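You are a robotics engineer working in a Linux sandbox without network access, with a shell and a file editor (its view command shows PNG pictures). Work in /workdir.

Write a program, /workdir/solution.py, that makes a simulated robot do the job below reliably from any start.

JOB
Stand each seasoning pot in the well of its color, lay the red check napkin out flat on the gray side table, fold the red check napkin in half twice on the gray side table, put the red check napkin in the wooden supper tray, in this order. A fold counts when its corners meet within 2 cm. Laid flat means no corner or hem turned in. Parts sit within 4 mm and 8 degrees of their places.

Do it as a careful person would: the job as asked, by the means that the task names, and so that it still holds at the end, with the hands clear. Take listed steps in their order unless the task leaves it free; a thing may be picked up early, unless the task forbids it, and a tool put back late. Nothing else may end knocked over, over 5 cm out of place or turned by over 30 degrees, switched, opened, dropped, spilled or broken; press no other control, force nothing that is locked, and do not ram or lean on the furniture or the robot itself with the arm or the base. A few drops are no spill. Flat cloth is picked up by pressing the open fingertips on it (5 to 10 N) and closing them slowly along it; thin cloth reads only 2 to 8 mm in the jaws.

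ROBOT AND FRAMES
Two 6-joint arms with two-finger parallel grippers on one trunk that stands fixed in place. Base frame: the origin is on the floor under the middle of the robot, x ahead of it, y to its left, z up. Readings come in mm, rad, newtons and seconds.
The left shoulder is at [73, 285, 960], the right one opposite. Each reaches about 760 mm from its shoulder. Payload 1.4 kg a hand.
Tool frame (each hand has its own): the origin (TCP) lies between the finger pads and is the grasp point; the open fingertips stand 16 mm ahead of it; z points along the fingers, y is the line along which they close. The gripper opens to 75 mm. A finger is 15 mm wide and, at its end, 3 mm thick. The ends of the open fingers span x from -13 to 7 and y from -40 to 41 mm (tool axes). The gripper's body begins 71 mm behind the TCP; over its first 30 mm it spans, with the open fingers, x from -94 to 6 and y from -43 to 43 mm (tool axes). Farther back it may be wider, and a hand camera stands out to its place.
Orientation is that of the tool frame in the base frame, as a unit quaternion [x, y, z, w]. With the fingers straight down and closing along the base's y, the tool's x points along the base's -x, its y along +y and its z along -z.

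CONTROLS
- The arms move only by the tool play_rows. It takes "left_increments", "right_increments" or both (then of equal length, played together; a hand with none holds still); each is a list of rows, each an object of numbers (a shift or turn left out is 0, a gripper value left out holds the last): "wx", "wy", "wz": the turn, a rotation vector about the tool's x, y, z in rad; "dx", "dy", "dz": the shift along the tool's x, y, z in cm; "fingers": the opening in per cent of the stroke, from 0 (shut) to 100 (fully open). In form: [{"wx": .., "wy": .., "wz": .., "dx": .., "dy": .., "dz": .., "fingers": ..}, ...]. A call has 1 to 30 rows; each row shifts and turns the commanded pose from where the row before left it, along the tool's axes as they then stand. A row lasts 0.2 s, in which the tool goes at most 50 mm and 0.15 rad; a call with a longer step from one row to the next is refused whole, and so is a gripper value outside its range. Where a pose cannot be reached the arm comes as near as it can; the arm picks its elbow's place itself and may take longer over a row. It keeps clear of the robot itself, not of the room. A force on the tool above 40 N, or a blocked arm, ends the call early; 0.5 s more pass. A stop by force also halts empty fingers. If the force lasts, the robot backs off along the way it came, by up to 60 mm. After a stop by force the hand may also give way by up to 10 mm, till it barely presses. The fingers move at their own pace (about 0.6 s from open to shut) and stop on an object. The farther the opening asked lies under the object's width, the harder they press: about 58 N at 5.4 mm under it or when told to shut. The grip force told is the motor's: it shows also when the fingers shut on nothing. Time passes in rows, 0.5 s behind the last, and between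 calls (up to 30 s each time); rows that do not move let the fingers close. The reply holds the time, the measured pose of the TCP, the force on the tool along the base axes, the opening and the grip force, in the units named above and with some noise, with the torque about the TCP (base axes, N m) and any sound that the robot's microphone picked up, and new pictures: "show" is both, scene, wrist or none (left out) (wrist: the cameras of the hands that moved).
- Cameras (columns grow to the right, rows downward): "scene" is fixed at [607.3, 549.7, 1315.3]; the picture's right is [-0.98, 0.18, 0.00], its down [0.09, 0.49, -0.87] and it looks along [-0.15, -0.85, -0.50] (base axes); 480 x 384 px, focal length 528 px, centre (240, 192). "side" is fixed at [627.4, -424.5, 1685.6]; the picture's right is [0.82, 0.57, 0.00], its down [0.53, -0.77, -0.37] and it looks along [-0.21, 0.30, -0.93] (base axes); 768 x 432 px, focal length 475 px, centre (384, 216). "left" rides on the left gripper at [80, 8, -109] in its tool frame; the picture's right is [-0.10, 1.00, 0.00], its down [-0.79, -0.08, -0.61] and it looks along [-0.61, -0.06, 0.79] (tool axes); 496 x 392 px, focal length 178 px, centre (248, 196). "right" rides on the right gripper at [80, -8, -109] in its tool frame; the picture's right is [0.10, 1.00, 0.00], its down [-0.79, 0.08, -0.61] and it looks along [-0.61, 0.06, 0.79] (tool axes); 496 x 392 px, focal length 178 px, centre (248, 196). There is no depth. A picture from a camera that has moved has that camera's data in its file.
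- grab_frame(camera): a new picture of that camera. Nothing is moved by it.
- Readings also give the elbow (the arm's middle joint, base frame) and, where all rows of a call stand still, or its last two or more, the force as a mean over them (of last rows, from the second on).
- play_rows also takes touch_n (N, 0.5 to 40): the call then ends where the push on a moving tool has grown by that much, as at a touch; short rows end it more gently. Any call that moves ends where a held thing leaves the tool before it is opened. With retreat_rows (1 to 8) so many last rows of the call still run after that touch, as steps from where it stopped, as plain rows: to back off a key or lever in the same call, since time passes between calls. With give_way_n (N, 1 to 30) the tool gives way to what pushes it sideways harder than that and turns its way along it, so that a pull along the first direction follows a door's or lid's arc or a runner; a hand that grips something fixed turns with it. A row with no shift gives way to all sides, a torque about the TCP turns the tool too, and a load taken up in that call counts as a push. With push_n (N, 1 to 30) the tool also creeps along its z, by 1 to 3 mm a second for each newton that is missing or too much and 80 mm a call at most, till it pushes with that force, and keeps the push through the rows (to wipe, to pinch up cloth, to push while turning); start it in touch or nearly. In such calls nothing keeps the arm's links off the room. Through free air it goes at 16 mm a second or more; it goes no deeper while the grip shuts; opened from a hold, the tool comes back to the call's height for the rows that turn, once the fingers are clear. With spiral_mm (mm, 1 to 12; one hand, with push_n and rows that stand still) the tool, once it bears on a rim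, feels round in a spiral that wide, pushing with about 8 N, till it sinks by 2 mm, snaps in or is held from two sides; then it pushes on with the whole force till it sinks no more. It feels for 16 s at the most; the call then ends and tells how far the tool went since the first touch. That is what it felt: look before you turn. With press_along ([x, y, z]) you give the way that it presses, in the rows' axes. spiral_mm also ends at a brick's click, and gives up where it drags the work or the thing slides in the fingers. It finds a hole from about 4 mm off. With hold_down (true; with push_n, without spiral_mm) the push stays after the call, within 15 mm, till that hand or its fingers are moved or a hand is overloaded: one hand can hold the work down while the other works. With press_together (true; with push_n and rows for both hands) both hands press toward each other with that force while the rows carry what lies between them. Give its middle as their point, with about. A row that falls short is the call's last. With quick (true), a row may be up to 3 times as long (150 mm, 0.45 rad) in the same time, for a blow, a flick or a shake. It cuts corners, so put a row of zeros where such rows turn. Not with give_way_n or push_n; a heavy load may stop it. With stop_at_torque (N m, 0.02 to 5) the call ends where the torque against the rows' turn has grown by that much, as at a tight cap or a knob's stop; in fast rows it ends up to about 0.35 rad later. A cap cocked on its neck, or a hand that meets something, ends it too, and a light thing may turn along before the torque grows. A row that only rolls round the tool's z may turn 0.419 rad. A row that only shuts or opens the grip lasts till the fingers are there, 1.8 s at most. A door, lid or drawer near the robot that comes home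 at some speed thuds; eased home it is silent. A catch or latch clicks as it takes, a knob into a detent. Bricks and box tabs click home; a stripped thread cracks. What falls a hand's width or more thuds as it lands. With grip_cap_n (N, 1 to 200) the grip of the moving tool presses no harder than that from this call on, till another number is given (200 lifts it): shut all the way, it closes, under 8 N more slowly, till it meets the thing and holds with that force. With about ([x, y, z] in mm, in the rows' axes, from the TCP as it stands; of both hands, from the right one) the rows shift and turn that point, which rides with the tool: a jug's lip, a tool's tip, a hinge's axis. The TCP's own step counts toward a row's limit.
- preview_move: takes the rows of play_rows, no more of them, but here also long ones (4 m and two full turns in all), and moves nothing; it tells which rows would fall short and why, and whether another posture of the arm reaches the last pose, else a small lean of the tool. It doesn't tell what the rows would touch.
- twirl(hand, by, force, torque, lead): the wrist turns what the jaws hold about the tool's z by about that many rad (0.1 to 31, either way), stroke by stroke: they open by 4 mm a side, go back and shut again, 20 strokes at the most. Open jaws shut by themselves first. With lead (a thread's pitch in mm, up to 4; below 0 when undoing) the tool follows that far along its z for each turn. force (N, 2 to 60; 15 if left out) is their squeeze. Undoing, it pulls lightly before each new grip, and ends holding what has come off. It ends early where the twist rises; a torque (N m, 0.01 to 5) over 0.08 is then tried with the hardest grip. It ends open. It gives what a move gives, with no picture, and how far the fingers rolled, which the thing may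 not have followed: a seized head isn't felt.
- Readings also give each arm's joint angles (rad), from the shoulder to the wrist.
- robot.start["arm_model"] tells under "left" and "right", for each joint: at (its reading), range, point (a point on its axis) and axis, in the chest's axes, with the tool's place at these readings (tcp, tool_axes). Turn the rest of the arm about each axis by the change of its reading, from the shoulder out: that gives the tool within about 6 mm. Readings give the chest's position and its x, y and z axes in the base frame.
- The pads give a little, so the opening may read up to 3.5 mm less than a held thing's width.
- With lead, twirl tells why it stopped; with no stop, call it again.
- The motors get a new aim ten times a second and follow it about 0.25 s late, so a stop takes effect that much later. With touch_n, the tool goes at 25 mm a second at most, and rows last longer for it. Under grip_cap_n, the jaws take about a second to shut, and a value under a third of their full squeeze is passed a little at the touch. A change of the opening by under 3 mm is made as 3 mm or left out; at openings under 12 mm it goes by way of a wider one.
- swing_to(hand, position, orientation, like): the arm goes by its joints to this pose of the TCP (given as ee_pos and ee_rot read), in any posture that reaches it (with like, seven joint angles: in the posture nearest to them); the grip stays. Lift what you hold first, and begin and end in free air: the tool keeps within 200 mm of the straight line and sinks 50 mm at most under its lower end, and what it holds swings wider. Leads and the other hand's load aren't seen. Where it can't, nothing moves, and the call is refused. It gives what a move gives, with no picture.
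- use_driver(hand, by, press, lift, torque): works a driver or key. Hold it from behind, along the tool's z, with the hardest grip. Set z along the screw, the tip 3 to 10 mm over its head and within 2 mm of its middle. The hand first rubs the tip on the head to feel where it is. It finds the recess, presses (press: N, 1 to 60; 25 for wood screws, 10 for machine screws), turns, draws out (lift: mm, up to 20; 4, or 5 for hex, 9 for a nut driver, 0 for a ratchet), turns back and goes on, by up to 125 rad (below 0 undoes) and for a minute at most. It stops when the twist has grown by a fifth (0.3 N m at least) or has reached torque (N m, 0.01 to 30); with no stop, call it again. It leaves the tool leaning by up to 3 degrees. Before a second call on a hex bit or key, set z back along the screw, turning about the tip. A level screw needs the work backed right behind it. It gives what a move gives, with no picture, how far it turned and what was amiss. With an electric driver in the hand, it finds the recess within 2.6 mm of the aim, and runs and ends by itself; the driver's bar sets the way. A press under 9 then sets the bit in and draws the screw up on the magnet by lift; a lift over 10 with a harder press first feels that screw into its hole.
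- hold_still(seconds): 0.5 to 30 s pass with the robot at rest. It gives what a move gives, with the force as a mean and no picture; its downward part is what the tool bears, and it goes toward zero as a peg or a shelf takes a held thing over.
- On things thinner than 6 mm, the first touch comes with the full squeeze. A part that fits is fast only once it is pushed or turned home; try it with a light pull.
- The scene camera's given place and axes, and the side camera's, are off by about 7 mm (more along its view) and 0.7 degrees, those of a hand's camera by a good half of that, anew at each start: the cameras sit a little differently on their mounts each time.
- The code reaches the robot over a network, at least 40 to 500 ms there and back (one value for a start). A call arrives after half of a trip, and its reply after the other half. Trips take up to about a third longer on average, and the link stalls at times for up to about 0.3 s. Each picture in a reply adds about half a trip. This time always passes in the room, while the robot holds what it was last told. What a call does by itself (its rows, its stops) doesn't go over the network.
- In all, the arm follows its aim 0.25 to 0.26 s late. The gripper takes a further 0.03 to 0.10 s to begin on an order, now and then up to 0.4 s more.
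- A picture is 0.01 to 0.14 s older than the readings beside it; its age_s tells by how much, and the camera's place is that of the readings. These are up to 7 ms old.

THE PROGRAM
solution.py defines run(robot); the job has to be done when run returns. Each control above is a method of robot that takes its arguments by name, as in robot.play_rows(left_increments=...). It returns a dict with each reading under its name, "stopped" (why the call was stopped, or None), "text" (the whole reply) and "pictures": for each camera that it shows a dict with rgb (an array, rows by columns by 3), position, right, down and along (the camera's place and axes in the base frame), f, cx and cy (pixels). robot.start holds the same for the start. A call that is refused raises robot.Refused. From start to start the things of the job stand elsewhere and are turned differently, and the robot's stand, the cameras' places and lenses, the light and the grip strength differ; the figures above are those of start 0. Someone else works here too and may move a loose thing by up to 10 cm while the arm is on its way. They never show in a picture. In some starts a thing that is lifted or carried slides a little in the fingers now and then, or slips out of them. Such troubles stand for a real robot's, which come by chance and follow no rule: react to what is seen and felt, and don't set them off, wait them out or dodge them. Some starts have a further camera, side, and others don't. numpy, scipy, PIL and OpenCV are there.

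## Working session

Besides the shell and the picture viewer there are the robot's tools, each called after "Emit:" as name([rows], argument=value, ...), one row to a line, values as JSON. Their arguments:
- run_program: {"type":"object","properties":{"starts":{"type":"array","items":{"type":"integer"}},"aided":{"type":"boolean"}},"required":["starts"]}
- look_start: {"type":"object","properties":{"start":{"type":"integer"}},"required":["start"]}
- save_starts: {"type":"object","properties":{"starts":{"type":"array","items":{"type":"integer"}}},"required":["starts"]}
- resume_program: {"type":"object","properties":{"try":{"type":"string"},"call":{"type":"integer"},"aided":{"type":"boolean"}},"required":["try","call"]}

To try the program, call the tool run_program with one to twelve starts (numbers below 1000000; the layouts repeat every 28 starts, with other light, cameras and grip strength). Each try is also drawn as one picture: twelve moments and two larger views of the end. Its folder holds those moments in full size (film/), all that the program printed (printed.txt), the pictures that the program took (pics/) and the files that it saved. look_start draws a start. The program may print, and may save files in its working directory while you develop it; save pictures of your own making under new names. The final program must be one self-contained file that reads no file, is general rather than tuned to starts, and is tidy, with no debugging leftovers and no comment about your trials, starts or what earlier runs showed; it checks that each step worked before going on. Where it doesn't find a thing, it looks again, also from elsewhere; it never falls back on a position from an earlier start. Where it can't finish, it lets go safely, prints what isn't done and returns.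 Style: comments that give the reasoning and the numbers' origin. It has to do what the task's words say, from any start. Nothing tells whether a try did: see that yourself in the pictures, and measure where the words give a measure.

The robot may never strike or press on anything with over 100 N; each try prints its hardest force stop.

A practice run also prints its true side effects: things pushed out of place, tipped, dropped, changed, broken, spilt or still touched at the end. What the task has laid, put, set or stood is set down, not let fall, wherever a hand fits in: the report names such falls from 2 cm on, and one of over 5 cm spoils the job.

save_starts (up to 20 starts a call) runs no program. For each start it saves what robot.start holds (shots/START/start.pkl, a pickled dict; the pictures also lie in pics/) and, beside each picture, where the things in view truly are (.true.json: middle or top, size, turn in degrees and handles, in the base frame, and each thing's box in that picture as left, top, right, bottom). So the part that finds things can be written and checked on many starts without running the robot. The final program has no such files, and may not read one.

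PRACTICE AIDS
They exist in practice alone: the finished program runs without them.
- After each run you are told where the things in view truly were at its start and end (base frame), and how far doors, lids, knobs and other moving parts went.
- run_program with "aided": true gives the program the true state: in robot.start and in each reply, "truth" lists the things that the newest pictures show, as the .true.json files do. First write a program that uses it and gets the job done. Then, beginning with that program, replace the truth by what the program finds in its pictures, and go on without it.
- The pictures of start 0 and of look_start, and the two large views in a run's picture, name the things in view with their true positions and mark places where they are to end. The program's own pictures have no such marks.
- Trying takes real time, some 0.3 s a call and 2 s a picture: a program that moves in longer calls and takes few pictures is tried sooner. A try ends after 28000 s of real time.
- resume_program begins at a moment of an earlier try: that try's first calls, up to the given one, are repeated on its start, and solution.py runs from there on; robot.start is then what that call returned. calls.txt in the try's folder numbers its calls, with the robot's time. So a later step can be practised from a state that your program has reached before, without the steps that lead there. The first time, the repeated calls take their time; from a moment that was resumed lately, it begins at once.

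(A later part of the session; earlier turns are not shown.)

```bash
cd /workdir; cat src/40_rig.py; cat dev/devtools.py; cat dev/build.py; cat dev/ed.py
```

```text
# -------------------------------------------------------------------- motion
def increments(poses):
    """The rows that lead from each of these poses to the next."""
    steps = [np.r_[R0.T @ (p1 - p0) / 10, rotvec(R0.T @ R1)] for (p0, R0), (p1, R1) in zip(poses, poses[1:])]
    return [dict(zip(("dx", "dy", "dz", "wx", "wy", "wz"), step.tolist())) for step in steps]


class Rig:
    """Both arms, commanded by true poses: (position, rotation) pairs in the base frame."""

    def __init__(self, robot):
        self.robot, self.reading = robot, robot.start
        self.command = {hand: read_pose(self.reading, hand) for hand in SIDE}
        self.touched = {}   # hand: its height when a stop or a push last shifted its command
        self.fixed = [name for name in robot.start["pictures"] if name not in SIDE]
        self.cal = Calibration(np.zeros(3), self.fixed + list(SIDE))
        self.room = None   # the tray's frame at the start, which tells where the walls are
        self.pots = {}   # colour: middle of the cap, for the pots that stand somewhere
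        self.dice = np.random.default_rng(0)
        self.handled = None   # the colour of the pot that the fingers are meant to touch

    def joints(self, hand):
        return np.delete(self.reading[hand + "_joint angles"], 2)

    def tool(self, hand):
        """Where the hand is."""
        return self.cal.true_tool(hand, self.joints(hand), read_pose(self.reading, hand))

    def goal(self, hand):
        """Where the hand was last told to be."""
        q = inverse(hand, *self.command[hand])
        return self.cal.true_tool(hand, self.joints(hand) if q is None else q, self.command[hand])

    def opening(self, hand):
        return self.reading[hand + "_gripper_width"]

    def clearance(self, hand, pose, opening=75.0, ignore=None, trunk=True):
        """The least gap between the hand and the trunk or the room, pots included and the table's top left out."""
        points = hand_points(hand, pose, opening)
        x, y, z = np.moveaxis(points, -1, 0)
        u, v, _ = np.moveaxis(within(self.room, points), -1, 0)
        gaps = [WALLS[0] - u, v - WALLS[1]] + trunk * [np.maximum(x - TRUNK_X, z - TRUNK_Z)]
        gaps += [np.max([front - u, right - v, z - top], 0) for front, right, top in NEIGHBOURS]
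        gaps += [np.maximum(np.hypot(x - cap[0], y - cap[1]) - POT_RADIUS, z - cap[2] - CAP_RISE)
                 for colour, cap in self.pots.items() if colour != ignore]
        return np.min(gaps, (0, -1))

    def slack(self, hand, pose):
        """How far (rad) the arm stays from its joints' limits in this pose; below 0 out of reach."""
        q = self.cal.read_joints(hand, pose)
        return -1.0 if q is None else min((q - JOINT_MIN).min(), (JOINT_MAX - q).min())

    def play(self, rows, **options):
        """Play rows for one or both hands; returns why they stopped early, or None."""
        self.reading = self.robot.play_rows(**{hand + "_increments": r for hand, r in rows.items()}, **options)
        lost = self.reading["stopped"] or "push_n" in options or "out of reach" in self.reading["text"]
        for hand in rows:
            p, R = self.command[hand]
            for row in rows[hand]:
                p = p + R @ [10 * row.get(k, 0) for k in ("dx", "dy", "dz")]
                R = R @ rot([row.get(k, 0) for k in ("wx", "wy", "wz")])
            self.command[hand] = p, R
            # A stop or a push shifts the command by an unknown amount. The reading stands in
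            # for it, and does so well once the hand has come free of what it touched.
            height = self.tool(hand)[0][2]
            if lost or height > self.touched.get(hand, np.inf) + 8:
                self.command[hand] = read_pose(self.reading, hand)
                self.touched[hand] = height if lost else np.inf
        return self.reading["stopped"]

    def told(self, hand, pose):
        """What to ask for so that the hand truly gets this pose."""
        q = self.cal.read_joints(hand, pose)
        if q is None:
            raise Trouble(f"the {hand} hand does not reach {pose[0].round()}")
        return forward(hand, q)[:2]

    def allows(self, paths):
        """Whether the robot itself finds that its arms get through these poses and past each other."""
        try:
            text = self.robot.preview_move(**{
                hand + "_increments": increments([self.command[hand]] + [self.told(hand, pose) for pose in poses])
                for hand, poses in paths.items()})["text"]
        except (Trouble, self.robot.Refused) as e:
            LOG('   PREVIEW refused', e)
            return False
        if 'every row' not in text: LOG('   PREVIEW', text[:200])
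        return "other arm" not in text and all(float(mm) < 20 for mm in re.findall(r"short by ([\d.]+)", text))

    def move(self, paths, step=40.0, opening=None, **options):
        """Go along straight lines through lists of poses, one list for each hand that moves,
        by `step` mm a row at the most. Returns why the move stopped early, or None."""
        paths = {hand: [self.goal(hand)] + poses for hand, poses in paths.items()}
        counts = np.max([[1 + int(max(np.linalg.norm(p1 - p0) / step, np.linalg.norm(rotvec(R0.T @ R1)) / min(0.13, step / 120)))
                          for (p0, R0), (p1, R1) in zip(poses, poses[1:])] for poses in paths.values()], 0)
        rows = {}
        for hand, poses in paths.items():
            fine = [between(a, b, (i + 1) / count) for a, b, count in zip(poses, poses[1:], counts) for i in range(count)]
            # The robot keeps clear of itself, but it does not know the room.
            stack = tuple(np.array(part) for part in zip(poses[0], *fine))
            gaps = self.clearance(hand, stack, self.opening(hand) if opening is None else opening, self.handled, trunk=False)
            if gaps.min() < min(0, gaps[0]) - 3:
                raise Trouble(f"the {hand} hand has no way to {poses[-1][0].round()}")
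            rows[hand] = increments([self.command[hand]] + [self.told(hand, pose) for pose in fine])
            if opening is not None:
                rows[hand][0]["fingers"] = opening / 0.75
        for first in range(0, counts.sum(), 30):
            if self.play({hand: r[first:first + 30] for hand, r in rows.items()}, **options):
                return self.reading["stopped"]
        return None

    def go(self, paths, **options):
        """A move through free air, where nothing should stop it."""
        stopped = self.move(paths, **options)
        if stopped:
            raise Trouble(stopped)

    def grip(self, openings, **options):
        self.play({hand: [{"fingers": mm / 0.75}] for hand, mm in openings.items()}, **options)

    def look(self, name):
        """A new picture, placed by the calibration, with the hands masked out."""
        view = View(name, self.robot.grab_frame(camera=name)["pictures"][name], self.reading)
        self.cal.pose_view(view)
        if name in SIDE:
            view.hide_hand(view.tool, view.opening)
        return view

    def travel(self, hand, pose, opening=None, step=40.0):
        """Go from one pose above all things to another, by the roomiest of a few ways."""
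        start = self.goal(hand)
        floor = min(start[0][2], pose[0][2])
        hub = np.array([330.0, 240 * SIDE[hand], max(floor, 930)])
        out, back = [(p - 110 * outward(hand, p) + 20 * UP, R) for p, R in (start, pose)]
        ways = [[pose], [(pose[0], start[1]), pose], [(start[0], pose[1]), pose], [back, pose], [out, pose],
                [out, back, pose], [(hub, start[1]), (hub, pose[1]), pose]]
        q0, q1 = inverse(hand, *start), inverse(hand, *pose)
        if q0 is not None and q1 is not None:
            arc = [forward(hand, q)[:2] for q in np.linspace(q0, q1, int(abs(q1 - q0).max() / 0.25) + 2)[1:-1]]
            ways.append([(at(p, max(p[2], floor)), R) for p, R in arc] + [pose])
        other = arm_balls(OTHER[hand], self.goal(OTHER[hand]))

        def gap(pose):
            return min(self.clearance(hand, pose, self.opening(hand)), gap_between(arm_balls(hand, pose), other) + 10)

        enough = min(20, gap(start) - 2, gap(pose) - 2)

        def room(way):
            poses = [between(a, b, t) for a, b in zip([start] + way, way) for t in np.linspace(0, 1, 4 + 16 // len(way))[1:]]
            if min(self.slack(hand, pose) for pose in poses) < 0:
                return -np.inf
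            return min([enough] + [gap(pose) for pose in poses])

        rooms = [room(way) for way in ways]
        while max(rooms) < min(enough, 4) and len(ways) < 80:
            p, R = between(start, pose, self.dice.uniform(0, 0.6))
            p = p + self.dice.normal(0, 70, 3)
            ways.append([(at(p, max(p[2], floor)), R @ rot(self.dice.normal(0, 0.25, 3))), pose])
            rooms.append(room(ways[-1]))
        for k in np.argsort(-np.array(rooms), kind="stable"):
            # A way with ample room needs no second opinion.
            if rooms[k] >= 20 or self.allows({hand: ways[k]}):
                return self.go({hand: ways[k]}, opening=opening, step=step)
        raise Trouble(f"the {hand} hand has no way to {pose[0].round()}")

    def settle(self, hand, pose, tolerance=0.8):
        """The soft joints come to rest a little off their command; move it until they don't."""
        for _ in range(3):
            miss = pose[0] - self.tool(hand)[0]
            if np.linalg.norm(miss) > tolerance:
                self.go({hand: [(self.goal(hand)[0] + miss, pose[1])]}, step=10)

    def rise(self, hands, mm, **options):
        self.go({hand: [(self.goal(hand)[0] + mm * UP, self.goal(hand)[1])] for hand in hands}, **options)

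    def press(self, hand, rows, newtons, **options):
        """Press straight down, however the hand leans."""
        return self.play({hand: rows}, push_n=newtons, press_along=(-self.tool(hand)[1][2]).tolist(), **options)

    def park(self, hand):
        """High up in front of its own shoulder, out of the other hand's way."""
        self.travel(hand, (np.array([215.0, 320 * SIDE[hand], 1000]), aim(0, 5)))

    def park_both(self):
        """The hand that is nearer to the trunk may be in the other one's way."""
        first, second = sorted(SIDE, key=lambda hand: self.tool(hand)[0][0])
        try:
            self.park(first)
        except Trouble:
            first, second = second, first
            self.park(first)
        self.park(second)

    def look_from(self, hand, pose):
        self.travel(hand, pose)
        return self.look(hand)

    def vantage(self, hand, target, height, heading, lean, tilt=0.0):
        """A pose with the TCP at `height` from which the camera sees `target` just above the
        fingertips. It leans further if the arm is too short, and stands further ahead if the trunk
        is in the way. None if there is no such pose."""
        for more, ahead in [(5 * k, 0) for k in range(9)] + [(0, 20 * k) for k in range(1, 8)]:
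            R = aim(heading, lean + more) @ rot_x(np.radians(tilt))
            sight = R @ [-0.33, 0, 0.94]
            camera = R @ [80, 0, -109]
            p = target + sight * (height + camera[2] - target[2]) / sight[2] - camera + [ahead, 0, 0]
            if self.slack(hand, (p, R)) > 0.1 and self.clearance(hand, (p, R)) > 25:
                return p, R
        return None

    def calibrate(self):
        """Find the tray, then look at it with each hand from several sides. Returns the pictures."""
        views = [View(name, picture, self.reading) for name, picture in self.robot.start["pictures"].items()]
        tray = find_tray(views)
        if tray is None:
            raise Trouble("the tray is not to be seen")
        self.cal.state[:3] = tray
        for view in views:
            if view.name in self.fixed:
                self.cal.see_tray(view, rough=True)
        self.room = self.cal.tray.copy()
        self.park("left")
        tours = {"right": [(-110, 0, 960, 0, 10, 0), (-90, 30, 900, -40, 5, 10), (-100, 60, 940, -30, 15, -10),
                           (-140, 20, 880, 15, 0, -8), (-80, 90, 960, 10, 15, 12)],
                 "left": [(-70, 60, 960, -70, 30, 0), (-90, 60, 900, -45, 35, 12), (-60, 80, 920, -90, 30, -15),
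                          (-60, 70, 990, -60, 40, 0), (-70, 90, 880, -65, 25, 5)]}
        seen = []
        for hand, tour in tours.items():
            poses = [self.vantage(hand, place(self.cal.tray, [x, y, 750]), *angles) for x, y, *angles in tour]
            views = [self.look_from(hand, pose) for pose in poses if pose]
            self.cal.see_fingertips(views)
            fits = 0
            for view in views + views[:2]:
                view.free[:] = 1
                self.cal.pose_view(view)
                view.hide_hand(view.tool, view.opening)
                fits += self.cal.see_tray(view, rough=fits < 2)
            if fits < 2:
                raise Trouble(f"the {hand} hand's camera does not find the tray")
            self.park(hand)
            seen += views
        self.room = self.cal.tray.copy()
        return seen


# ---- development only
import pickle, time, os, json
np.set_printoptions(precision=1, suppress=True, linewidth=170)
T0 = time.time()
def save_cal(rig): pickle.dump((rig.cal.state, rig.cal.cov, rig.fixed), open('cal.pkl', 'wb'))
import re
START = int(re.search(r'start(\d+)', os.getcwd()).group(1))
CAL_RUN = None
def dev_rig(robot):
    if robot.start['t'] == 0:
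        rig = Rig(robot); rig.calibrate(); save_cal(rig)
        pickle.dump((rig.cal.state, rig.cal.cov, rig.fixed), open(f'/workdir/cache/{START}.pkl', 'wb'))
        return rig
    state, cov, fixed = pickle.load(open(f'/workdir/runs/{CAL_RUN}_start{START}/cal.pkl' if CAL_RUN else f'/workdir/cache/{START}.pkl', 'rb'))
    robot.start['pictures'] = {n: None for n in fixed}
    rig = Rig(robot); rig.cal.state, rig.cal.cov = state, cov; rig.room = rig.cal.tray.copy()
    rig.pots = {c: well_top(rig, c) for c in COLOURS}
    return rig
_look = Rig.look
_n = [0]
def _dev_look(self, name):
    g = self.robot.grab_frame(camera=name)
    view = View(name, g['pictures'][name], self.reading)
    self.cal.pose_view(view)
    if name in SIDE: view.hide_hand(view.tool, view.opening)
    _n[0] += 1; LAST_TRUTH[0] = g.get('truth')
    os.makedirs('views', exist_ok=True)
    pickle.dump(dict(name=name, picture=g['pictures'][name], reading={k: v for k, v in self.reading.items() if k not in ('pictures', 'truth', 'arm_model')}, camera=view.camera, tool=getattr(view, 'tool', None),
                     tools={h: self.tool(h) for h in SIDE}, truth=g.get('truth'), tray=self.cal.tray.copy()), open(f'views/{_n[0]:03d}_{name}.pkl', 'wb'))
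    return view
Rig.look = _dev_look
_logf = open('log.txt', 'a')
def LOG(*a): print(*a, file=_logf, flush=True)
def ANGLES(R):
    d = R @ [0, 1, 0]; return int(round(np.degrees(np.arctan2(-d[0], d[1])))), int(round(np.degrees(np.arccos(-R[2, 2]))))
def DEBUG_HOVER(rig, colour, hover, foot):
    v = rig.look('right'); T = {t['name']: t for t in LAST_TRUTH[0] or [] if 'centre' in t}
    if colour + ' seasoning pot' in T and 'wooden supper tray' in T:
        W = np.array(T['wooden supper tray']['centre'][:2]) + WELLS[COLOURS.index(colour), :2]; P = T[colour + ' seasoning pot']
        p, R = rig.tool('right')
        LOG('hover', colour, 'true off', np.array(P['centre']) - at(W, 797.5), 'tilt', P['tilt'], 'tray', rig.cal.tray[:2] - T['wooden supper tray']['centre'][:2])
LAST_TRUTH = [None]
_play = Rig.play
def _dev_play(self, rows, **o):
    r = _play(self, rows, **o)
    if r: LOG('   STOP', list(rows), r[:90], self.reading['t'])
    if re.search('short|reach|itself|other', self.reading['text']): LOG('   TEXT', [l[:200] for l in self.reading['text'].split('\n') if re.search('short|reach|itself|other', l)])
    snd = [l for l in self.reading['text'].split('\n') if 'sound' in l or 'heard' in l or 'thud' in l]
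    if snd: LOG('   SOUND', snd, self.reading['t'])
    return r
Rig.play = _dev_play
import glob,sys
files=sorted(glob.glob('/workdir/src/[0-8]*.py'))+(sys.argv[1:] or ['/workdir/src/90_run.py'])
open('/workdir/solution.py','w').write(''.join(open(f).read() for f in files))
class Ed:
    def __init__(s, f): s.f = '/workdir/src/' + f; s.s = open(s.f).read()
    def sub(s, a, b, all=False):
        assert a in s.s, a
        s.s = s.s.replace(a, b) if all else s.s.replace(a, b, 1); s.save(); return s
    def cut(s, a, b, new=''):
        i = s.s.index(a); j = s.s.index(b, i) if b else len(s.s); s.s = s.s[:i] + new + s.s[j:]; s.save(); return s
    def save(s): open(s.f, 'w').write(s.s)
```

```bash
cd /workdir; cat dev/cloth3.py; cat dev/t74.py; cat dev/states.py; cat dev/ops.py; cat src/55_pots.py
```

```text
def W(rig, x, y, z): return place(rig.room, [x, y, z])
def NAP(rig, tag=''):
    t = {t['name']: t for t in LAST_TRUTH[0] or [] if 'centre' in t}.get('red check napkin')
    if t is None: LOG('   NAP', tag, None); return
    c = np.array(t['own_corners'], float); rig.corners = c; rig.open = t.get('lies_open') or 0
    LOG('NAP', tag, 'view', _n[0], (c - at(rig.room, 0)).round().astype(int).tolist(), t.get('lies_open'), t.get('top_z'), 'sides', np.linalg.norm(c - np.roll(c, 1, 0), axis=1).round().astype(int).tolist(), 't', rig.reading['t'], 'real', round(time.time() - T0), 'call', _calls[0])
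    return c
def DEBUG_LOOK(rig, tag):
    rig.look('scene'); NAP(rig, tag)
_calls = [0]
def dev_start(robot):
    rig = dev_rig(robot)
    if robot.start['t'] == 0:
        try: seat_pots(rig, COLOURS)
        except Trouble as e: print('POTS', e)
        rig.park('right')
        pickle.dump((rig.cal.state, rig.cal.cov, rig.fixed), open(f'/workdir/cache/{START}.pkl', 'wb'))
    rig.handled = None; rig.grip({'right': 75}, grip_cap_n=200)
    LOG('CLOTH'); return rig

def CORN(rig, tag):
    c = NAP(rig, tag)
    if c is None: return 'none'
    D = np.linalg.norm(c[:, None] - c[None], axis=2); d = np.sort(D[np.triu_indices(4, 1)])
    return d.round().astype(int).tolist()
def FLAT(rig):
    c = rig.corners
    return rig.open > 0.95 and np.linalg.norm(c - np.roll(c, 1, 0), axis=1).min() > 281
def NEXT(specs):
    f = '/workdir/cache/counter'; k = int(open(f).read()); open(f, 'w').write(str(k + 1)); LOG('SPEC', k); return specs[k % len(specs)]
def TRUE(rig, hand='scene'):
    g = rig.robot.grab_frame(camera=hand)
    return np.array([t for t in g['truth'] if t['name'] == 'red check napkin'][0]['own_corners'], float)
def edge_pinch(rig, hand, edge, inw, R, d, newtons):
    opening = d + 14
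    p = edge + (d - opening / 2) * inw
    rig.travel(hand, tip_pose(p + 50 * UP, R), opening=opening)
    touch(rig, hand, p, R, opening, newtons)
    s = np.sign(R[:, 1] @ inw); n = 4
    press_cloth(rig, hand, [{"fingers": f / .75, 'dy': s * opening / n / 20} for f in np.linspace(opening, 0, n + 1)[1:]], newtons)
    p = at(tip(rig, hand), CLOTH_Z); rig.move({hand: [tip_pose(p + 8 * UP, R)]}, step=10)
    LOG('   edge', hand, rig.opening(hand), p - edge); rig.look(hand)
    return p
import glob,re,sys,numpy as np,json
np.set_printoptions(precision=0,suppress=True,linewidth=200)
def parse(l):
    w=list(map(float,re.search(r'w (\S+) (\S+) tips',l).groups()))
    t=[np.array(x.split(),float) for x in re.findall(r'\[([-\d. ]+)\]',l.split('tips')[1].split('[[')[0])]
    return w,t,np.array(json.loads('[['+l.split('[[')[1]))
rows=[]
for d in sum([sorted(glob.glob(f'runs/{r}_*')) for r in sys.argv[1:]],[]):
    L=open(d+'/log.txt').read().split('\n')
    for i,l in enumerate(L):
        if not l.startswith('OP scoop'): continue
        blk=[]
        for m in L[i+1:]:
            if m.startswith('STATE'): break
            blk.append(m)
        g=lambda k:[parse(m) for m in blk if m.startswith('   '+k+' w')]
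        if not g('low') or not g('shut'): continue
        lo,sh=g('low')[0],g('shut')[0]; ap=g('apex'); tilt=re.search(r'\((-\d+), (\d+)\)',l).groups()
        edges=json.loads(re.search(r'\[\[.*?\]\]',l).group(0)); strip=abs(edges[0][1]-edges[1][1])<125 and 'Sheet' in l
        for h in (0,1):
            k=np.linalg.norm((lo[2]-np.r_[-275,lo[1][h][1]+(22 if h==0 else -22),-5]),axis=1).argmin()
            c0,c1=lo[2][k],sh[2][k]
            if abs(c0[1]-lo[1][h][1])>45 or c0[0]>-255: continue
            t=np.radians(-int(tilt[0])); op=lo[0][h]; f=lo[1][h]-op/2*np.array([np.cos(t),0,np.sin(t)])
            rows.append((strip,c0[2],f"{d[5:8]}_{d[-3:]} {'LR'[h]} {l[8:11]} t{tilt[0]:>3} edge {edges[h][0]:.0f} corner {c0[0]} {c0[2]:3d} finger {f[0]:.0f} {f[2]:.0f} | shut tip {sh[1][h][0]:.0f} w {sh[0][h]} corner d {c1[0]-sh[1][h][0]:4.0f} {c1[2]-sh[1][h][2]:4.0f}"+(f" apex {ap[0][2][k][2]-ap[0][1][h][2]:.0f}" if ap else '')))
for r in sorted(rows,key=lambda r:(r[0],r[2][:3],-r[1])): print('S' if r[0] else ' ',r[2])
# usage: states.py run[,run] starts [scale] : orthophotos of all NAP-tagged hand views
from lib import *
import re,os
ims=[];lab=[];cols=0;rowsl=[]
pat=sys.argv[4] if len(sys.argv)>4 else '.'
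for s in sys.argv[2].split(','):
    d=f'/workdir/runs/{sys.argv[1]}_start{s}';row=[]
    for l in open(d+'/log.txt'):
        m=re.match(r'NAP (\S+) view (\d+)',l)
        if not m or not re.search(pat,m.group(1)): continue
        f=glob.glob(f'{d}/views/{int(m.group(2)):03d}_*.pkl')[0]
        if 'scene' in f or 'side' in f: continue
        n=int(m.group(2));vs=[load_view(g) for k in range(n-(3 if int(sys.argv[1])>41 else 2),n+1) for g in glob.glob(f'{d}/views/{k:03d}_[rl]*.pkl')]
        t=vs[0].d['tray'];res=1/float(sys.argv[3])
        X,Y=np.meshgrid(np.arange(t[0]+170,t[0]-290,-res),np.arange(t[1]+530,t[1]+100,-res),indexing='ij');Q=np.stack([X,Y,0*X+742],-1)
        w=np.array([(sample(v.free,v.project(Q))>.99)*(unit(v.camera[0]-Q)[...,2]+.01)/np.linalg.norm(v.camera[0]-Q,axis=2) for v in vs])
        I=np.array([sample(v.image,v.project(Q)) for v in vs]);im=np.take_along_axis(I,w.argmax(0)[None,...,None],0)[0]
        im=bgr(im*200/np.percentile(im[...,0],97)).copy()
        nn=vs[-1].truth.get('red check napkin')
        for i,c in enumerate(nn['own_corners'] if nn else []):
            u,v=int((t[1]+530-c[1])/res),int((t[0]+170-c[0]-3)/res);cv2.circle(im,(u,v),2,(0,255,0),-1);cv2.putText(im,str(i),(u+3,v),0,.4,(0,255,0))
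        row.append((im,f'{s} {m.group(1)}'))
    rowsl.append(row)
cols=max(map(len,rowsl))
if len(rowsl)==1 or cols<3:
    flat=[x for r in rowsl for x in r];mont([x[0] for x in flat],cols=min(len(flat),int(1700/flat[0][0].shape[1])),labels=[x[1] for x in flat])
else:
    for r in rowsl: r+=[(np.zeros_like(rowsl[0][0][0]),'')]*(cols-len(r))
    mont([x[0] for r in rowsl for x in r],cols=cols,labels=[x[1] for r in rowsl for x in r])
# ops.py run start:op ... : log lines and pictures of single operations
from lib import *
ims=[];lab=[]
for a in sys.argv[2:]:
    s,op=a.split(':');op=int(op);d=f'/workdir/runs/{sys.argv[1]}_start{s}';L=open(d+'/log.txt').read().split('\n')
    i=[k for k,l in enumerate(L) if l.startswith(f'NAP op{op} ')][0];j=([k for k,l in enumerate(L) if l.startswith(f'NAP op{op+1} ')]+[len(L)-1])[0]
    print('==',a);n0=int(L[i].split()[3]);n1=int(L[j].split()[3]) if L[j] else 999
    for l in L[i+1:j]:
        l=re.sub(r' +',' ',l);l=re.sub(r"tilts.*| 't'.*| t \d.*|view \d+|sides.*|hand would fall short: |\(1 is at the shoulder\)|the arm ",'',l)
        if not re.match(' patches| close',l): print(l[:105])
    for f in sorted(glob.glob(d+'/views/*scene.pkl')):
        if n0<int(f.split('/')[-1][:3])<n1:
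            v=load_view(f);c=v.project(np.array(v.truth['red check napkin']['centre'],float)).astype(int);im=np.pad(bgr(v.image*1.2),((130,130),(130,130),(0,0)))[c[1]+10:c[1]+230,c[0]+20:c[0]+240];ims.append(cv2.resize(im,(330,330)));lab.append(a)
mont(ims,cols=4,labels=lab)


# -------------------------------------------------------------- seating pots
POT_HAND = "right"   # the tray and all places where pots stand are within its reach
GRIP_DEPTH = 6.0     # of the TCP under the cap's dome: the fingertips stay above the tray's rim
CARRY_Z = 817.0      # of a carried pot's foot: over the other pots (802) and the heaped napkin


def well_top(rig, colour):
    """Where the cap of a seated pot is."""
    return place(rig.cal.tray, at(WELLS[COLOURS.index(colour)], TRAY_FLOOR_Z + CAP_HEIGHT))


def survey_pots(rig, colours, height):
    """Look over the whole free table for these pots."""
    spots = ((-200, -50, -15), (-190, 90, 0), (-180, 230, 15), (-150, 370, 35), (-30, 340, 30), (-40, 210, 15))
    poses = [rig.vantage(POT_HAND, place(rig.room, [x, y, TABLE_Z + CAP_HEIGHT]), height, heading, 5)
             for x, y, heading in spots]
    rig.grip({POT_HAND: 75})
    views = [rig.look_from(POT_HAND, pose) for pose in poses[::-1] if pose]
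    for colour in colours:
        rig.pots.pop(colour, None)
    rig.pots.update(find_pots(views, rig.cal.tray, colours))


def plan_pot(rig, colour):
    """How to hold a pot: a merit and the hand's orientations at the pot and at its well. Both have
    the same lean, so that the pot stays upright. Upright fingers are the most exact, but beside
    the wall only a hand that leans towards it has room. None if there is no room at all."""
    plans = []
    for lean in range(0, 49, 8):
        ends = []
        for top, opening, enough in ((rig.pots[colour], 52, 18), (well_top(rig, colour), 44, 9)):
            options = [(-99, 0)]
            for heading in range(-120, 121, 15):
                poses = [(top + (z - GRIP_DEPTH) * UP, aim(heading, lean)) for z in (0, 25, 77)]
                if min(rig.slack(POT_HAND, pose) for pose in poses[::2]) > 0.1:
                    gap = min(rig.clearance(POT_HAND, pose, opening, colour) for pose in poses)
                    options.append((min(gap, enough) - abs(heading) / 90, heading))
            ends.append(max(options))
        if min(ends)[0] > 2:
            plans.append((ends[0][0] + ends[1][0] - lean / 16, aim(ends[0][1], lean), aim(ends[1][1], lean)))
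    return max(plans, key=lambda plan: plan[0], default=None)


def holds_pot(rig):
    return 28 < rig.opening(POT_HAND) < 38   # a pot reads 33


def pick_pot(rig, colour, R):
    """Take the pot by its cap and lift it. Returns where its foot is in the tool frame, or None."""
    top = rig.pots[colour]
    rig.travel(POT_HAND, (top + (77 - GRIP_DEPTH) * UP, R), opening=52)
    # Look from close by: that is more exact, and the pot may have been moved meanwhile.
    fits = []
    for height in (71, 45):
        rig.go({POT_HAND: [(top + height * UP, R)]})
        fits.append(fit_cap(rig.look(POT_HAND), colour, top))
        top = top if fits[-1] is None else fits[-1]
    if all(fit is None for fit in fits):
        rig.rise([POT_HAND], 40)
        return None
    rig.pots[colour] = top
    rig.go({POT_HAND: [(top + 30 * UP, R)]})
    rig.settle(POT_HAND, (top + 30 * UP, R), 1.5)
    if not rig.move({POT_HAND: [(rig.goal(POT_HAND)[0] - (30 + GRIP_DEPTH) * UP, R)]}, step=12):
        rig.grip({POT_HAND: 0}, grip_cap_n=35)
    if not holds_pot(rig):
        rig.grip({POT_HAND: 52})
        rig.rise([POT_HAND], 77, step=20)
        return None
    p, R = rig.tool(POT_HAND)
    foot = R.T @ (at(top, TABLE_Z) - p) * [1, 0, 1]   # the closing fingers have centred it
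    del rig.pots[colour]
    rig.move({POT_HAND: [(rig.goal(POT_HAND)[0] + (CARRY_Z - TABLE_Z) * UP, R)]}, step=15)
    return foot


def look_at_tray(rig, hand):
    """Fit the tray in a new picture of this hand. It is light and may have slid, and leaving
    it some freedom also takes up what the hand strays in just this posture."""
    view = rig.look(hand)
    if holds_pot(rig):
        view.hide(view.tool[0] + np.array([[x, y, z] for x in (-22, 22) for y in (-22, 22) for z in (-50, 15)]))
    rig.cal.loosen_tray(3)
    if not rig.cal.see_tray(view):
        LOG('   tray not fitted', getattr(view, 'stats', None))
        rig.cal.loosen_tray(20)
        rig.cal.see_tray(view, rough=True)
    return view


def let_pot_go(rig):
    """Open just enough to clear the neighbours, and rise."""
    rig.grip({POT_HAND: 44})
    rig.rise([POT_HAND], 75, step=15)


def put_pot(rig, colour, R, foot, origin):
    """Carry the held pot to its well and seat it. If it won't go in, stand it where it was."""
    def pose(z):
        return at(well_top(rig, colour), z) - R @ foot, R

    def foot_z():
        p, R = rig.tool(POT_HAND)
        return (p + R @ foot)[2]

    def sink(mm):
        rig.move({POT_HAND: [(rig.goal(POT_HAND)[0] - mm * UP, R)]}, step=5)
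        LOG('   foot', round(foot_z(), 1), rig.reading['right_ft_force'])

    try:
        rig.travel(POT_HAND, pose(CARRY_Z), step=25)
    except Trouble:
        if not holds_pot(rig):
            return False
        raise
    for feel_round in (False, True):
        look_at_tray(rig, POT_HAND)
        if not holds_pot(rig) or rig.move({POT_HAND: [pose(RING_Z + 7)]}, step=12):
            break
        rig.settle(POT_HAND, pose(RING_Z + 7))
        DEBUG_HOVER(rig, colour, pose(RING_Z + 7), foot)
        # The arm gives by about 1 mm for each newton, so a pot that meets the ring bears lightly.
        sink(15)
        if foot_z() < RING_Z - 2.5:
            sink(foot_z() - TRAY_FLOOR_Z)
        elif feel_round:
            rig.press(POT_HAND, [{}] * 6, 6, spiral_mm=7)
        if holds_pot(rig) and foot_z() < RING_Z - 7:   # the well is 17 deep
            let_pot_go(rig)
            return True
        rig.rise([POT_HAND], CARRY_Z - foot_z(), step=15)
    if holds_pot(rig):
        rig.travel(POT_HAND, (origin[0] + (CARRY_Z - TABLE_Z) * UP, origin[1]), step=25)
        rig.move({POT_HAND: [(origin[0] + 20 * UP, origin[1])]}, step=12)
        rig.press(POT_HAND, [{}] * 12, 4)
        let_pot_go(rig)
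    return False


def unseated_pots(rig):
    """The colours whose cap does not show over its well, seen from two sides if need be."""
    missing = list(COLOURS)
    for heading in (0, -25):
        pose = rig.vantage(POT_HAND, place(rig.cal.tray, [WELLS[0, 0], 0, 800]), 910, heading, 0)
        if missing and pose:
            rig.travel(POT_HAND, pose, opening=75)
            view = look_at_tray(rig, POT_HAND)
            fits = {colour: fit_cap(view, colour, well_top(rig, colour)) for colour in missing}
            LOG('check', {c: None if f is None else (f - well_top(rig, c))[:2].round(1).tolist() for c, f in fits.items()})
            missing = [colour for colour, fit in fits.items()
                       if fit is None or np.linalg.norm(fit - well_top(rig, colour)) > 5]
    return missing


def seat_pots(rig, todo):
    """Seat the pots of these colours, and any others that turn out not to be in their wells."""
    todo, lost = list(todo), True
    for attempt in range(12):
        if not todo:
            todo = unseated_pots(rig)
            if not todo:
                rig.handled = None
                rig.grip({POT_HAND: 75}, grip_cap_n=200)
                return rig.park(POT_HAND)
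            lost = True
        if lost:
            survey_pots(rig, todo, 930 - 20 * (attempt % 3))
            LOG('survey', {c: p[:2].round().tolist() for c, p in rig.pots.items() if c in todo})
        plans = [(plan_pot(rig, colour), colour) for colour in todo if colour in rig.pots]
        # The pot with most room goes first, which makes room for the others.
        plans = sorted((plan for plan in plans if plan[0]), key=lambda plan: -plan[0][0])
        lost = True
        if plans:
            (_, R_pot, R_well), colour = plans[0]
            rig.handled = colour
            LOG('plan', colour, [ANGLES(R) for R in (R_pot, R_well)])
            foot = pick_pot(rig, colour, R_pot)
            origin = (rig.goal(POT_HAND)[0] - (CARRY_Z - TABLE_Z) * UP, R_pot)
            if foot is not None and put_pot(rig, colour, R_well, foot, origin):
                todo.remove(colour)
                rig.pots[colour], lost = well_top(rig, colour), False
            LOG('done', colour, foot is not None, not lost, rig.reading['t'])
    raise Trouble("not seated: the " + ", ".join(todo) + " pot")
```

```bash
cd /workdir; python3 dev/t74.py 119 123 2>&1 | head -120; nproc; free -g
```

```text
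  119_129 R Hem t-28 edge -279 corner -259  19 finger -277 -14 | shut tip -260 w 3.1 corner d    4   14
  119_128 R She t-28 edge -278 corner -269  17 finger -274 -15 | shut tip -257 w 1.8 corner d   -5   24 apex 24
  119_125 L She t-28 edge -274 corner -269  13 finger -266 -14 | shut tip -248 w 1.8 corner d  -11   24 apex 30
  119_131 R Hem t-28 edge -277 corner -263  13 finger -270 -14 | shut tip -253 w 1.8 corner d   10   23
  119_131 R She t-28 edge -275 corner -266  12 finger -270 -15 | shut tip -251 w 1.8 corner d    7   26 apex 19
  119_137 L Hem t-28 edge -275 corner -268  11 finger -267 -14 | shut tip -249 w 1.9 corner d   -7   16
  119_133 L She t-28 edge -277 corner -270  10 finger -270 -14 | shut tip -253 w 1.7 corner d   -8   22 apex 21
  119_134 L Hem t-28 edge -274 corner -268   7 finger -267 -13 | shut tip -250 w 1.6 corner d   -2    6
  119_129 R She t-28 edge -277 corner -273   2 finger -274 -13 | shut tip -257 w 1.7 corner d   -6   19 apex 19
  119_131 L Hem t-28 edge -276 corner -268   1 finger -264 -14 | shut tip -247 w 1.8 corner d   -4    8
  119_134 R Hem t-28 edge -277 corner -272   1 finger -273 -14 | shut tip -253 w 2.2 corner d   -8    5
  119_134 R Hem t-28 edge -271 corner -267   0 finger -268 -14 | shut tip -249 w 1.9 corner d   -5   18
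  119_137 R Hem t-28 edge -272 corner -265   0 finger -264 -15 | shut tip -246 w 1.9 corner d   -5    6
  119_133 R She t-28 edge -274 corner -265  -1 finger -271 -15 | shut tip -251 w 2.0 corner d    2   18 apex 16
  119_134 R Hem t-28 edge -273 corner -268  -1 finger -269 -15 | shut tip -250 w 1.6 corner d  -10   22
  119_128 R Hem t-28 edge -271 corner -263  -2 finger -266 -13 | shut tip -249 w 7.4 corner d   -6   21
  119_131 L She t-28 edge -274 corner -266  -2 finger -262 -14 | shut tip -244 w 1.6 corner d   -8   20 apex 23
  119_125 R Hem t-28 edge -271 corner -268  -3 finger -268 -15 | shut tip -251 w 2.0 corner d   -9   20
  119_127 L She t-28 edge -275 corner -270  -3 finger -268 -14 | shut tip -250 w 1.5 corner d   -9   19 apex 24
  119_131 R Hem t-28 edge -275 corner -267  -3 finger -270 -14 | shut tip -250 w 1.6 corner d   -5   16
  119_125 R Hem t-28 edge -278 corner -270  -4 finger -273 -14 | shut tip -256 w 1.8 corner d   -5   19
  119_126 L She t-28 edge -274 corner -265  -4 finger -266 -14 | shut tip -251 w 1.7 corner d   -5   16 apex 21
  119_125 L Hem t-28 edge -276 corner -268  -5 finger -267 -14 | shut tip -250 w 1.8 corner d   -6   17
  119_127 R She t-28 edge -276 corner -271  -5 finger -273 -14 | shut tip -254 w 1.7 corner d   -9   17 apex 18
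  119_125 R Hem t-28 edge -277 corner -263  -6 finger -275 -15 | shut tip -255 w 1.5 corner d  -10    1
  119_125 R She t-28 edge -276 corner -271  -6 finger -272 -14 | shut tip -254 w 1.8 corner d   -9   19 apex 21
  119_126 R She t-28 edge -275 corner -268  -6 finger -273 -14 | shut tip -255 w 2.3 corner d  -15    7 apex 11
  119_131 L Hem t-28 edge -275 corner -266  -6 finger -264 -14 | shut tip -246 w 1.6 corner d   -6   11
  119_133 R Hem t-28 edge -273 corner -268  -6 finger -270 -14 | shut tip -251 w 1.7 corner d   -9   14
  119_124 L Hem t-28 edge -276 corner -271  -7 finger -273 -14 | shut tip -256 w 0.0 corner d  -17  -17
  119_125 R Hem t-28 edge -274 corner -267  -7 finger -272 -14 | shut tip -254 w 1.5 corner d   -9   19
  119_128 L She t-28 edge -276 corner -271  -7 finger -272 -15 | shut tip -251 w 2.3 corner d   -1    4 apex 5
  119_130 L She t-28 edge -277 corner -268  -7 finger -270 -15 | shut tip -252 w 1.8 corner d    7   -7 apex -2
  119_124 L Hem t-28 edge -282 corner -281  -8 finger -280 -14 | shut tip -261 w 0.0 corner d  -19  -16
  119_124 R Hem t-28 edge -274 corner -264  -8 finger -268 -15 | shut tip -251 w 2.0 corner d   -1   -6
  119_125 R Hem t-28 edge -277 corner -272  -8 finger -275 -14 | shut tip -257 w 1.5 corner d   -8   20
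  119_125 L Hem t-28 edge -276 corner -269  -8 finger -268 -15 | shut tip -250 w 1.8 corner d   -8   21
  119_128 L Hem t-28 edge -273 corner -272  -8 finger -270 -14 | shut tip -251 w 7.7 corner d  -16   25
  119_129 L She t-28 edge -274 corner -271  -8 finger -271 -14 | shut tip -253 w 2.4 corner d   -9   22 apex 26
  119_131 L Hem t-28 edge -279 corner -265  -8 finger -267 -14 | shut tip -250 w 1.8 corner d   -4   12
  119_134 R Hem t-28 edge -276 corner -269  -8 finger -272 -14 | shut tip -253 w 1.9 corner d   -8   -1
  119_134 R Hem t-28 edge -276 corner -269  -8 finger -273 -14 | shut tip -256 w 2.2 corner d    0    6
  119_126 L Hem t-28 edge -278 corner -267 -10 finger -271 -15 | shut tip -253 w 0.0 corner d   -5  -21
  119_124 L Hem t-28 edge -276 corner -271 -11 finger -273 -14 | shut tip -257 w 0.0 corner d  -18  -15
  119_130 R She t-28 edge -274 corner -267 -11 finger -270 -15 | shut tip -252 w 1.6 corner d   -9   20 apex 21
  119_134 L Hem t-28 edge -274 corner -268 -12 finger -269 -15 | shut tip -251 w 1.9 corner d   -7   -7
  119_137 L Hem t-28 edge -271 corner -261 -12 finger -261 -14 | shut tip -244 w 0.0 corner d  -23  -12
  119_126 R Hem t-28 edge -275 corner -261 -13 finger -274 -14 | shut tip -256 w 1.7 corner d  -12   13
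  119_131 R Hem t-28 edge -280 corner -263 -13 finger -275 -14 | shut tip -258 w 1.8 corner d   -9   19
  119_133 L Hem t-28 edge -276 corner -265 -14 finger -270 -14 | shut tip -252 w 2.0 corner d    4   -1
  119_137 R Hem t-28 edge -272 corner -264 -16 finger -264 -13 | shut tip -246 w 2.2 corner d  -10   -8
  119_124 R Hem t-28 edge -269 corner -266 -17 finger -266 -14 | shut tip -243 w 2.1 corner d    8   -9
  119_124 L Hem t-28 edge -271 corner -267 -20 finger -268 -15 | shut tip -248 w 1.6 corner d   -5   -8
  119_125 L Hem t-28 edge -272 corner -268 -30 finger -264 -14 | shut tip -246 w 2.2 corner d    6   -7
  123_140 R Hem t-28 edge -283 corner -266  22 finger -280 -26 | shut tip -260 w 1.9 corner d    9   18
  123_146 R She t -5 edge -268 corner -256  20 finger -264 -2 | shut tip -232 w 1.8 corner d    2   12 apex 10
  123_141 R She t-21 edge -280 corner -256  10 finger -278 -20 | shut tip -262 w 3.2 corner d    3    6
  123_143 R Hem t-21 edge -281 corner -275  10 finger -281 -21 | shut tip -261 w 1.8 corner d   11   22
  123_140 L Hem t-28 edge -282 corner -259   8 finger -275 -25 | shut tip -256 w 1.6 corner d    4    9
  123_143 L Hem t-21 edge -283 corner -279   6 finger -279 -20 | shut tip -261 w 2.0 corner d   -2   15
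  123_140 L Hem t-28 edge -277 corner -275   5 finger -272 -25 | shut tip -251 w 1.6 corner d   -9   23
  123_140 R Hem t-28 edge -282 corner -277   5 finger -279 -26 | shut tip -261 w 1.9 corner d   -6   23
  123_146 L Hem t -5 edge -270 corner -265   5 finger -267 -2 | shut tip -234 w 1.7 corner d    2    8
  123_146 R Hem t -5 edge -270 corner -263   4 finger -266 -4 | shut tip -233 w 1.7 corner d    1   16
  123_150 R Hem t-21 edge -278 corner -265   4 finger -277 -21 | shut tip -259 w 8.0 corner d   -8   -1
  123_146 R Hem t -5 edge -268 corner -259   0 finger -264 -3 | shut tip -231 w 1.5 corner d   -2   13
  123_146 L She t -5 edge -270 corner -261   0 finger -265 -3 | shut tip -233 w 2.1 corner d    1   10 apex 10
  123_143 L She t-21 edge -281 corner -273  -2 finger -277 -20 | shut tip -259 w 1.8 corner d   -5   18 apex 22
  123_144 R Hem t-28 edge -281 corner -283  -2 finger -278 -26 | shut tip -257 w 1.5 corner d  -10   22
  123_146 L Hem t -5 edge -272 corner -264  -3 finger -268 -2 | shut tip -235 w 0.0 corner d    4   11
  123_147 R She t-21 edge -279 corner -274  -3 finger -276 -20 | shut tip -260 w 0.0 corner d   54   -5
  123_147 R She t-21 edge -281 corner -277  -4 finger -279 -21 | shut tip -263 w 0.0 corner d   58   -5
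  123_147 R She t-21 edge -281 corner -276  -4 finger -277 -20 | shut tip -259 w 0.0 corner d   50   -3
  123_151 R Hem t-21 edge -281 corner -276  -5 finger -280 -20 | shut tip -262 w 1.7 corner d   -6   20
  123_140 R Hem t-28 edge -283 corner -276  -6 finger -280 -25 | shut tip -260 w 1.6 corner d   -5   18
  123_140 L Hem t-28 edge -284 corner -277  -6 finger -278 -26 | shut tip -259 w 1.6 corner d   -9   22
  123_144 R Hem t-28 edge -280 corner -275  -6 finger -277 -25 | shut tip -258 w 1.9 corner d   -9   20
  123_147 R Hem t-21 edge -281 corner -276  -7 finger -278 -20 | shut tip -258 w 1.6 corner d   -8   14
  123_148 L Hem t-28 edge -282 corner -282  -7 finger -280 -25 | shut tip -261 w 1.7 corner d   -9   22
  123_151 R She t-21 edge -286 corner -280  -8 finger -284 -21 | shut tip -266 w 2.6 corner d   -2   16
  123_141 L Hem t-28 edge -280 corner -275  -9 finger -275 -25 | shut tip -256 w 1.7 corner d  -12   25
  123_145 L Hem t-21 edge -277 corner -274  -9 finger -277 -20 | shut tip -260 w 1.8 corner d    2  -14
  123_147 L She t-21 edge -279 corner -271  -9 finger -275 -21 | shut tip -258 w 1.8 corner d   -5   24
  123_148 R Hem t-28 edge -282 corner -279  -9 finger -280 -25 | shut tip -261 w 2.0 corner d   -1   17
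  123_147 L Hem t-21 edge -282 corner -264 -10 finger -276 -21 | shut tip -259 w 1.8 corner d   -1   11
  123_151 L Hem t-21 edge -282 corner -275 -10 finger -278 -20 | shut tip -259 w 1.7 corner d    5   -5
  123_144 L Hem t-28 edge -280 corner -276 -11 finger -277 -26 | shut tip -256 w 1.7 corner d   -9   21
  123_147 R She t-21 edge -281 corner -277 -11 finger -280 -21 | shut tip -262 w 0.0 corner d   50    6
  123_141 L Hem t-21 edge -281 corner -276 -12 finger -277 -20 | shut tip -261 w 0.0 corner d  -13  -26
  123_141 L Hem t-21 edge -282 corner -275 -12 finger -278 -20 | shut tip -261 w 0.0 corner d  -14  -22
  123_141 R Hem t-21 edge -279 corner -276 -12 finger -277 -20 | shut tip -255 w 2.3 corner d    2    1
  123_143 R She t-21 edge -277 corner -264 -12 finger -276 -21 | shut tip -260 w 2.2 corner d   -2   -6 apex -3
  123_145 R Hem t-21 edge -277 corner -267 -12 finger -276 -20 | shut tip -258 w 2.6 corner d    5   -6
  123_141 L She t-21 edge -279 corner -273 -13 finger -275 -21 | shut tip -259 w 0.0 corner d  -12  -27
  123_147 L She t-21 edge -280 corner -261 -13 finger -276 -20 | shut tip -259 w 1.6 corner d    5   -4
  123_147 L She t-21 edge -279 corner -266 -13 finger -275 -21 | shut tip -257 w 1.6 corner d    6   -5
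  123_147 L She t-21 edge -281 corner -263 -13 finger -276 -20 | shut tip -259 w 1.6 corner d    5   -6
  123_148 R Hem t-28 edge -281 corner -276 -13 finger -281 -25 | shut tip -262 w 1.7 corner d   -9   24
  123_147 L She t-21 edge -282 corner -274 -14 finger -277 -20 | shut tip -261 w 1.6 corner d    4   -2
  123_147 L She t-21 edge -279 corner -268 -14 finger -276 -21 | shut tip -258 w 1.6 corner d    7   -7
  123_147 L She t-21 edge -279 corner -266 -14 finger -275 -20 | shut tip -257 w 1.6 corner d    6   -8
  123_147 L She t-21 edge -280 corner -262 -14 finger -276 -21 | shut tip -256 w 1.6 corner d    6   -6
  123_147 L She t-21 edge -281 corner -262 -14 finger -277 -21 | shut tip -258 w 1.6 corner d    6   -6
  123_147 L She t-21 edge -282 corner -263 -14 finger -279 -21 | shut tip -262 w 1.6 corner d    7  -10
  123_148 R She t-28 edge -279 corner -277 -14 finger -279 -26 | shut tip -259 w 1.5 corner d    3   13 apex 4
  123_150 L Hem t-21 edge -280 corner -266 -14 finger -276 -20 | shut tip -260 w 0.0 corner d   -6  -25
  123_141 R Hem t-28 edge -277 corner -269 -15 finger -275 -25 | shut tip -254 w 2.3 corner d   -5   -3
  123_148 L She t-28 edge -280 corner -271 -15 finger -280 -25 | shut tip -260 w 1.7 corner d    4   -4 apex -3
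  123_150 L Hem t-21 edge -281 corner -267 -15 finger -277 -20 | shut tip -260 w 0.0 corner d   -4  -23
  123_151 R She t-21 edge -286 corner -278 -15 finger -285 -21 | shut tip -268 w 0.0 corner d   -9  -23
  123_151 R She t-21 edge -286 corner -277 -15 finger -285 -19 | shut tip -268 w 0.0 corner d   -9  -24
  123_141 R Hem t-21 edge -279 corner -272 -16 finger -277 -21 | shut tip -261 w 0.0 corner d  -11  -23
  123_144 L Hem t-28 edge -282 corner -267 -17 finger -278 -26 | shut tip -256 w 1.9 corner d  -17   16
  123_148 L Hem t-28 edge -283 corner -279 -17 finger -284 -26 | shut tip -263 w 2.1 corner d    2   -1
  123_151 L She t-21 edge -289 corner -273 -17 finger -284 -20 | shut tip -267 w 0.0 corner d   -4  -27
  123_147 L She t-21 edge -285 corner -262 -18 finger -281 -20 | shut tip -262 w 1.6 corner d    4   -3
  123_147 L She t-21 edge -286 corner -263 -18 finger -281 -20 | shut tip -263 w 1.6 corner d    7   -8
  123_151 L She t-21 edge -289 corner -272 -18 finger -285 -19 | shut tip -268 w 0.0 corner d    4  -35
  123_151 L She t-21 edge -288 corner -272 -18 finger -284 -21 | shut tip -266 w 0.0 corner d   -5  -28
  123_147 L She t-21 edge -287 corner -263 -19 finger -283 -21 | shut tip -264 w 1.6 corner d    8   -8
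2
               total        used        free      shared  buff/cache   available
Mem:               3           0           3           0           0           3
Swap:              0           0           0
```

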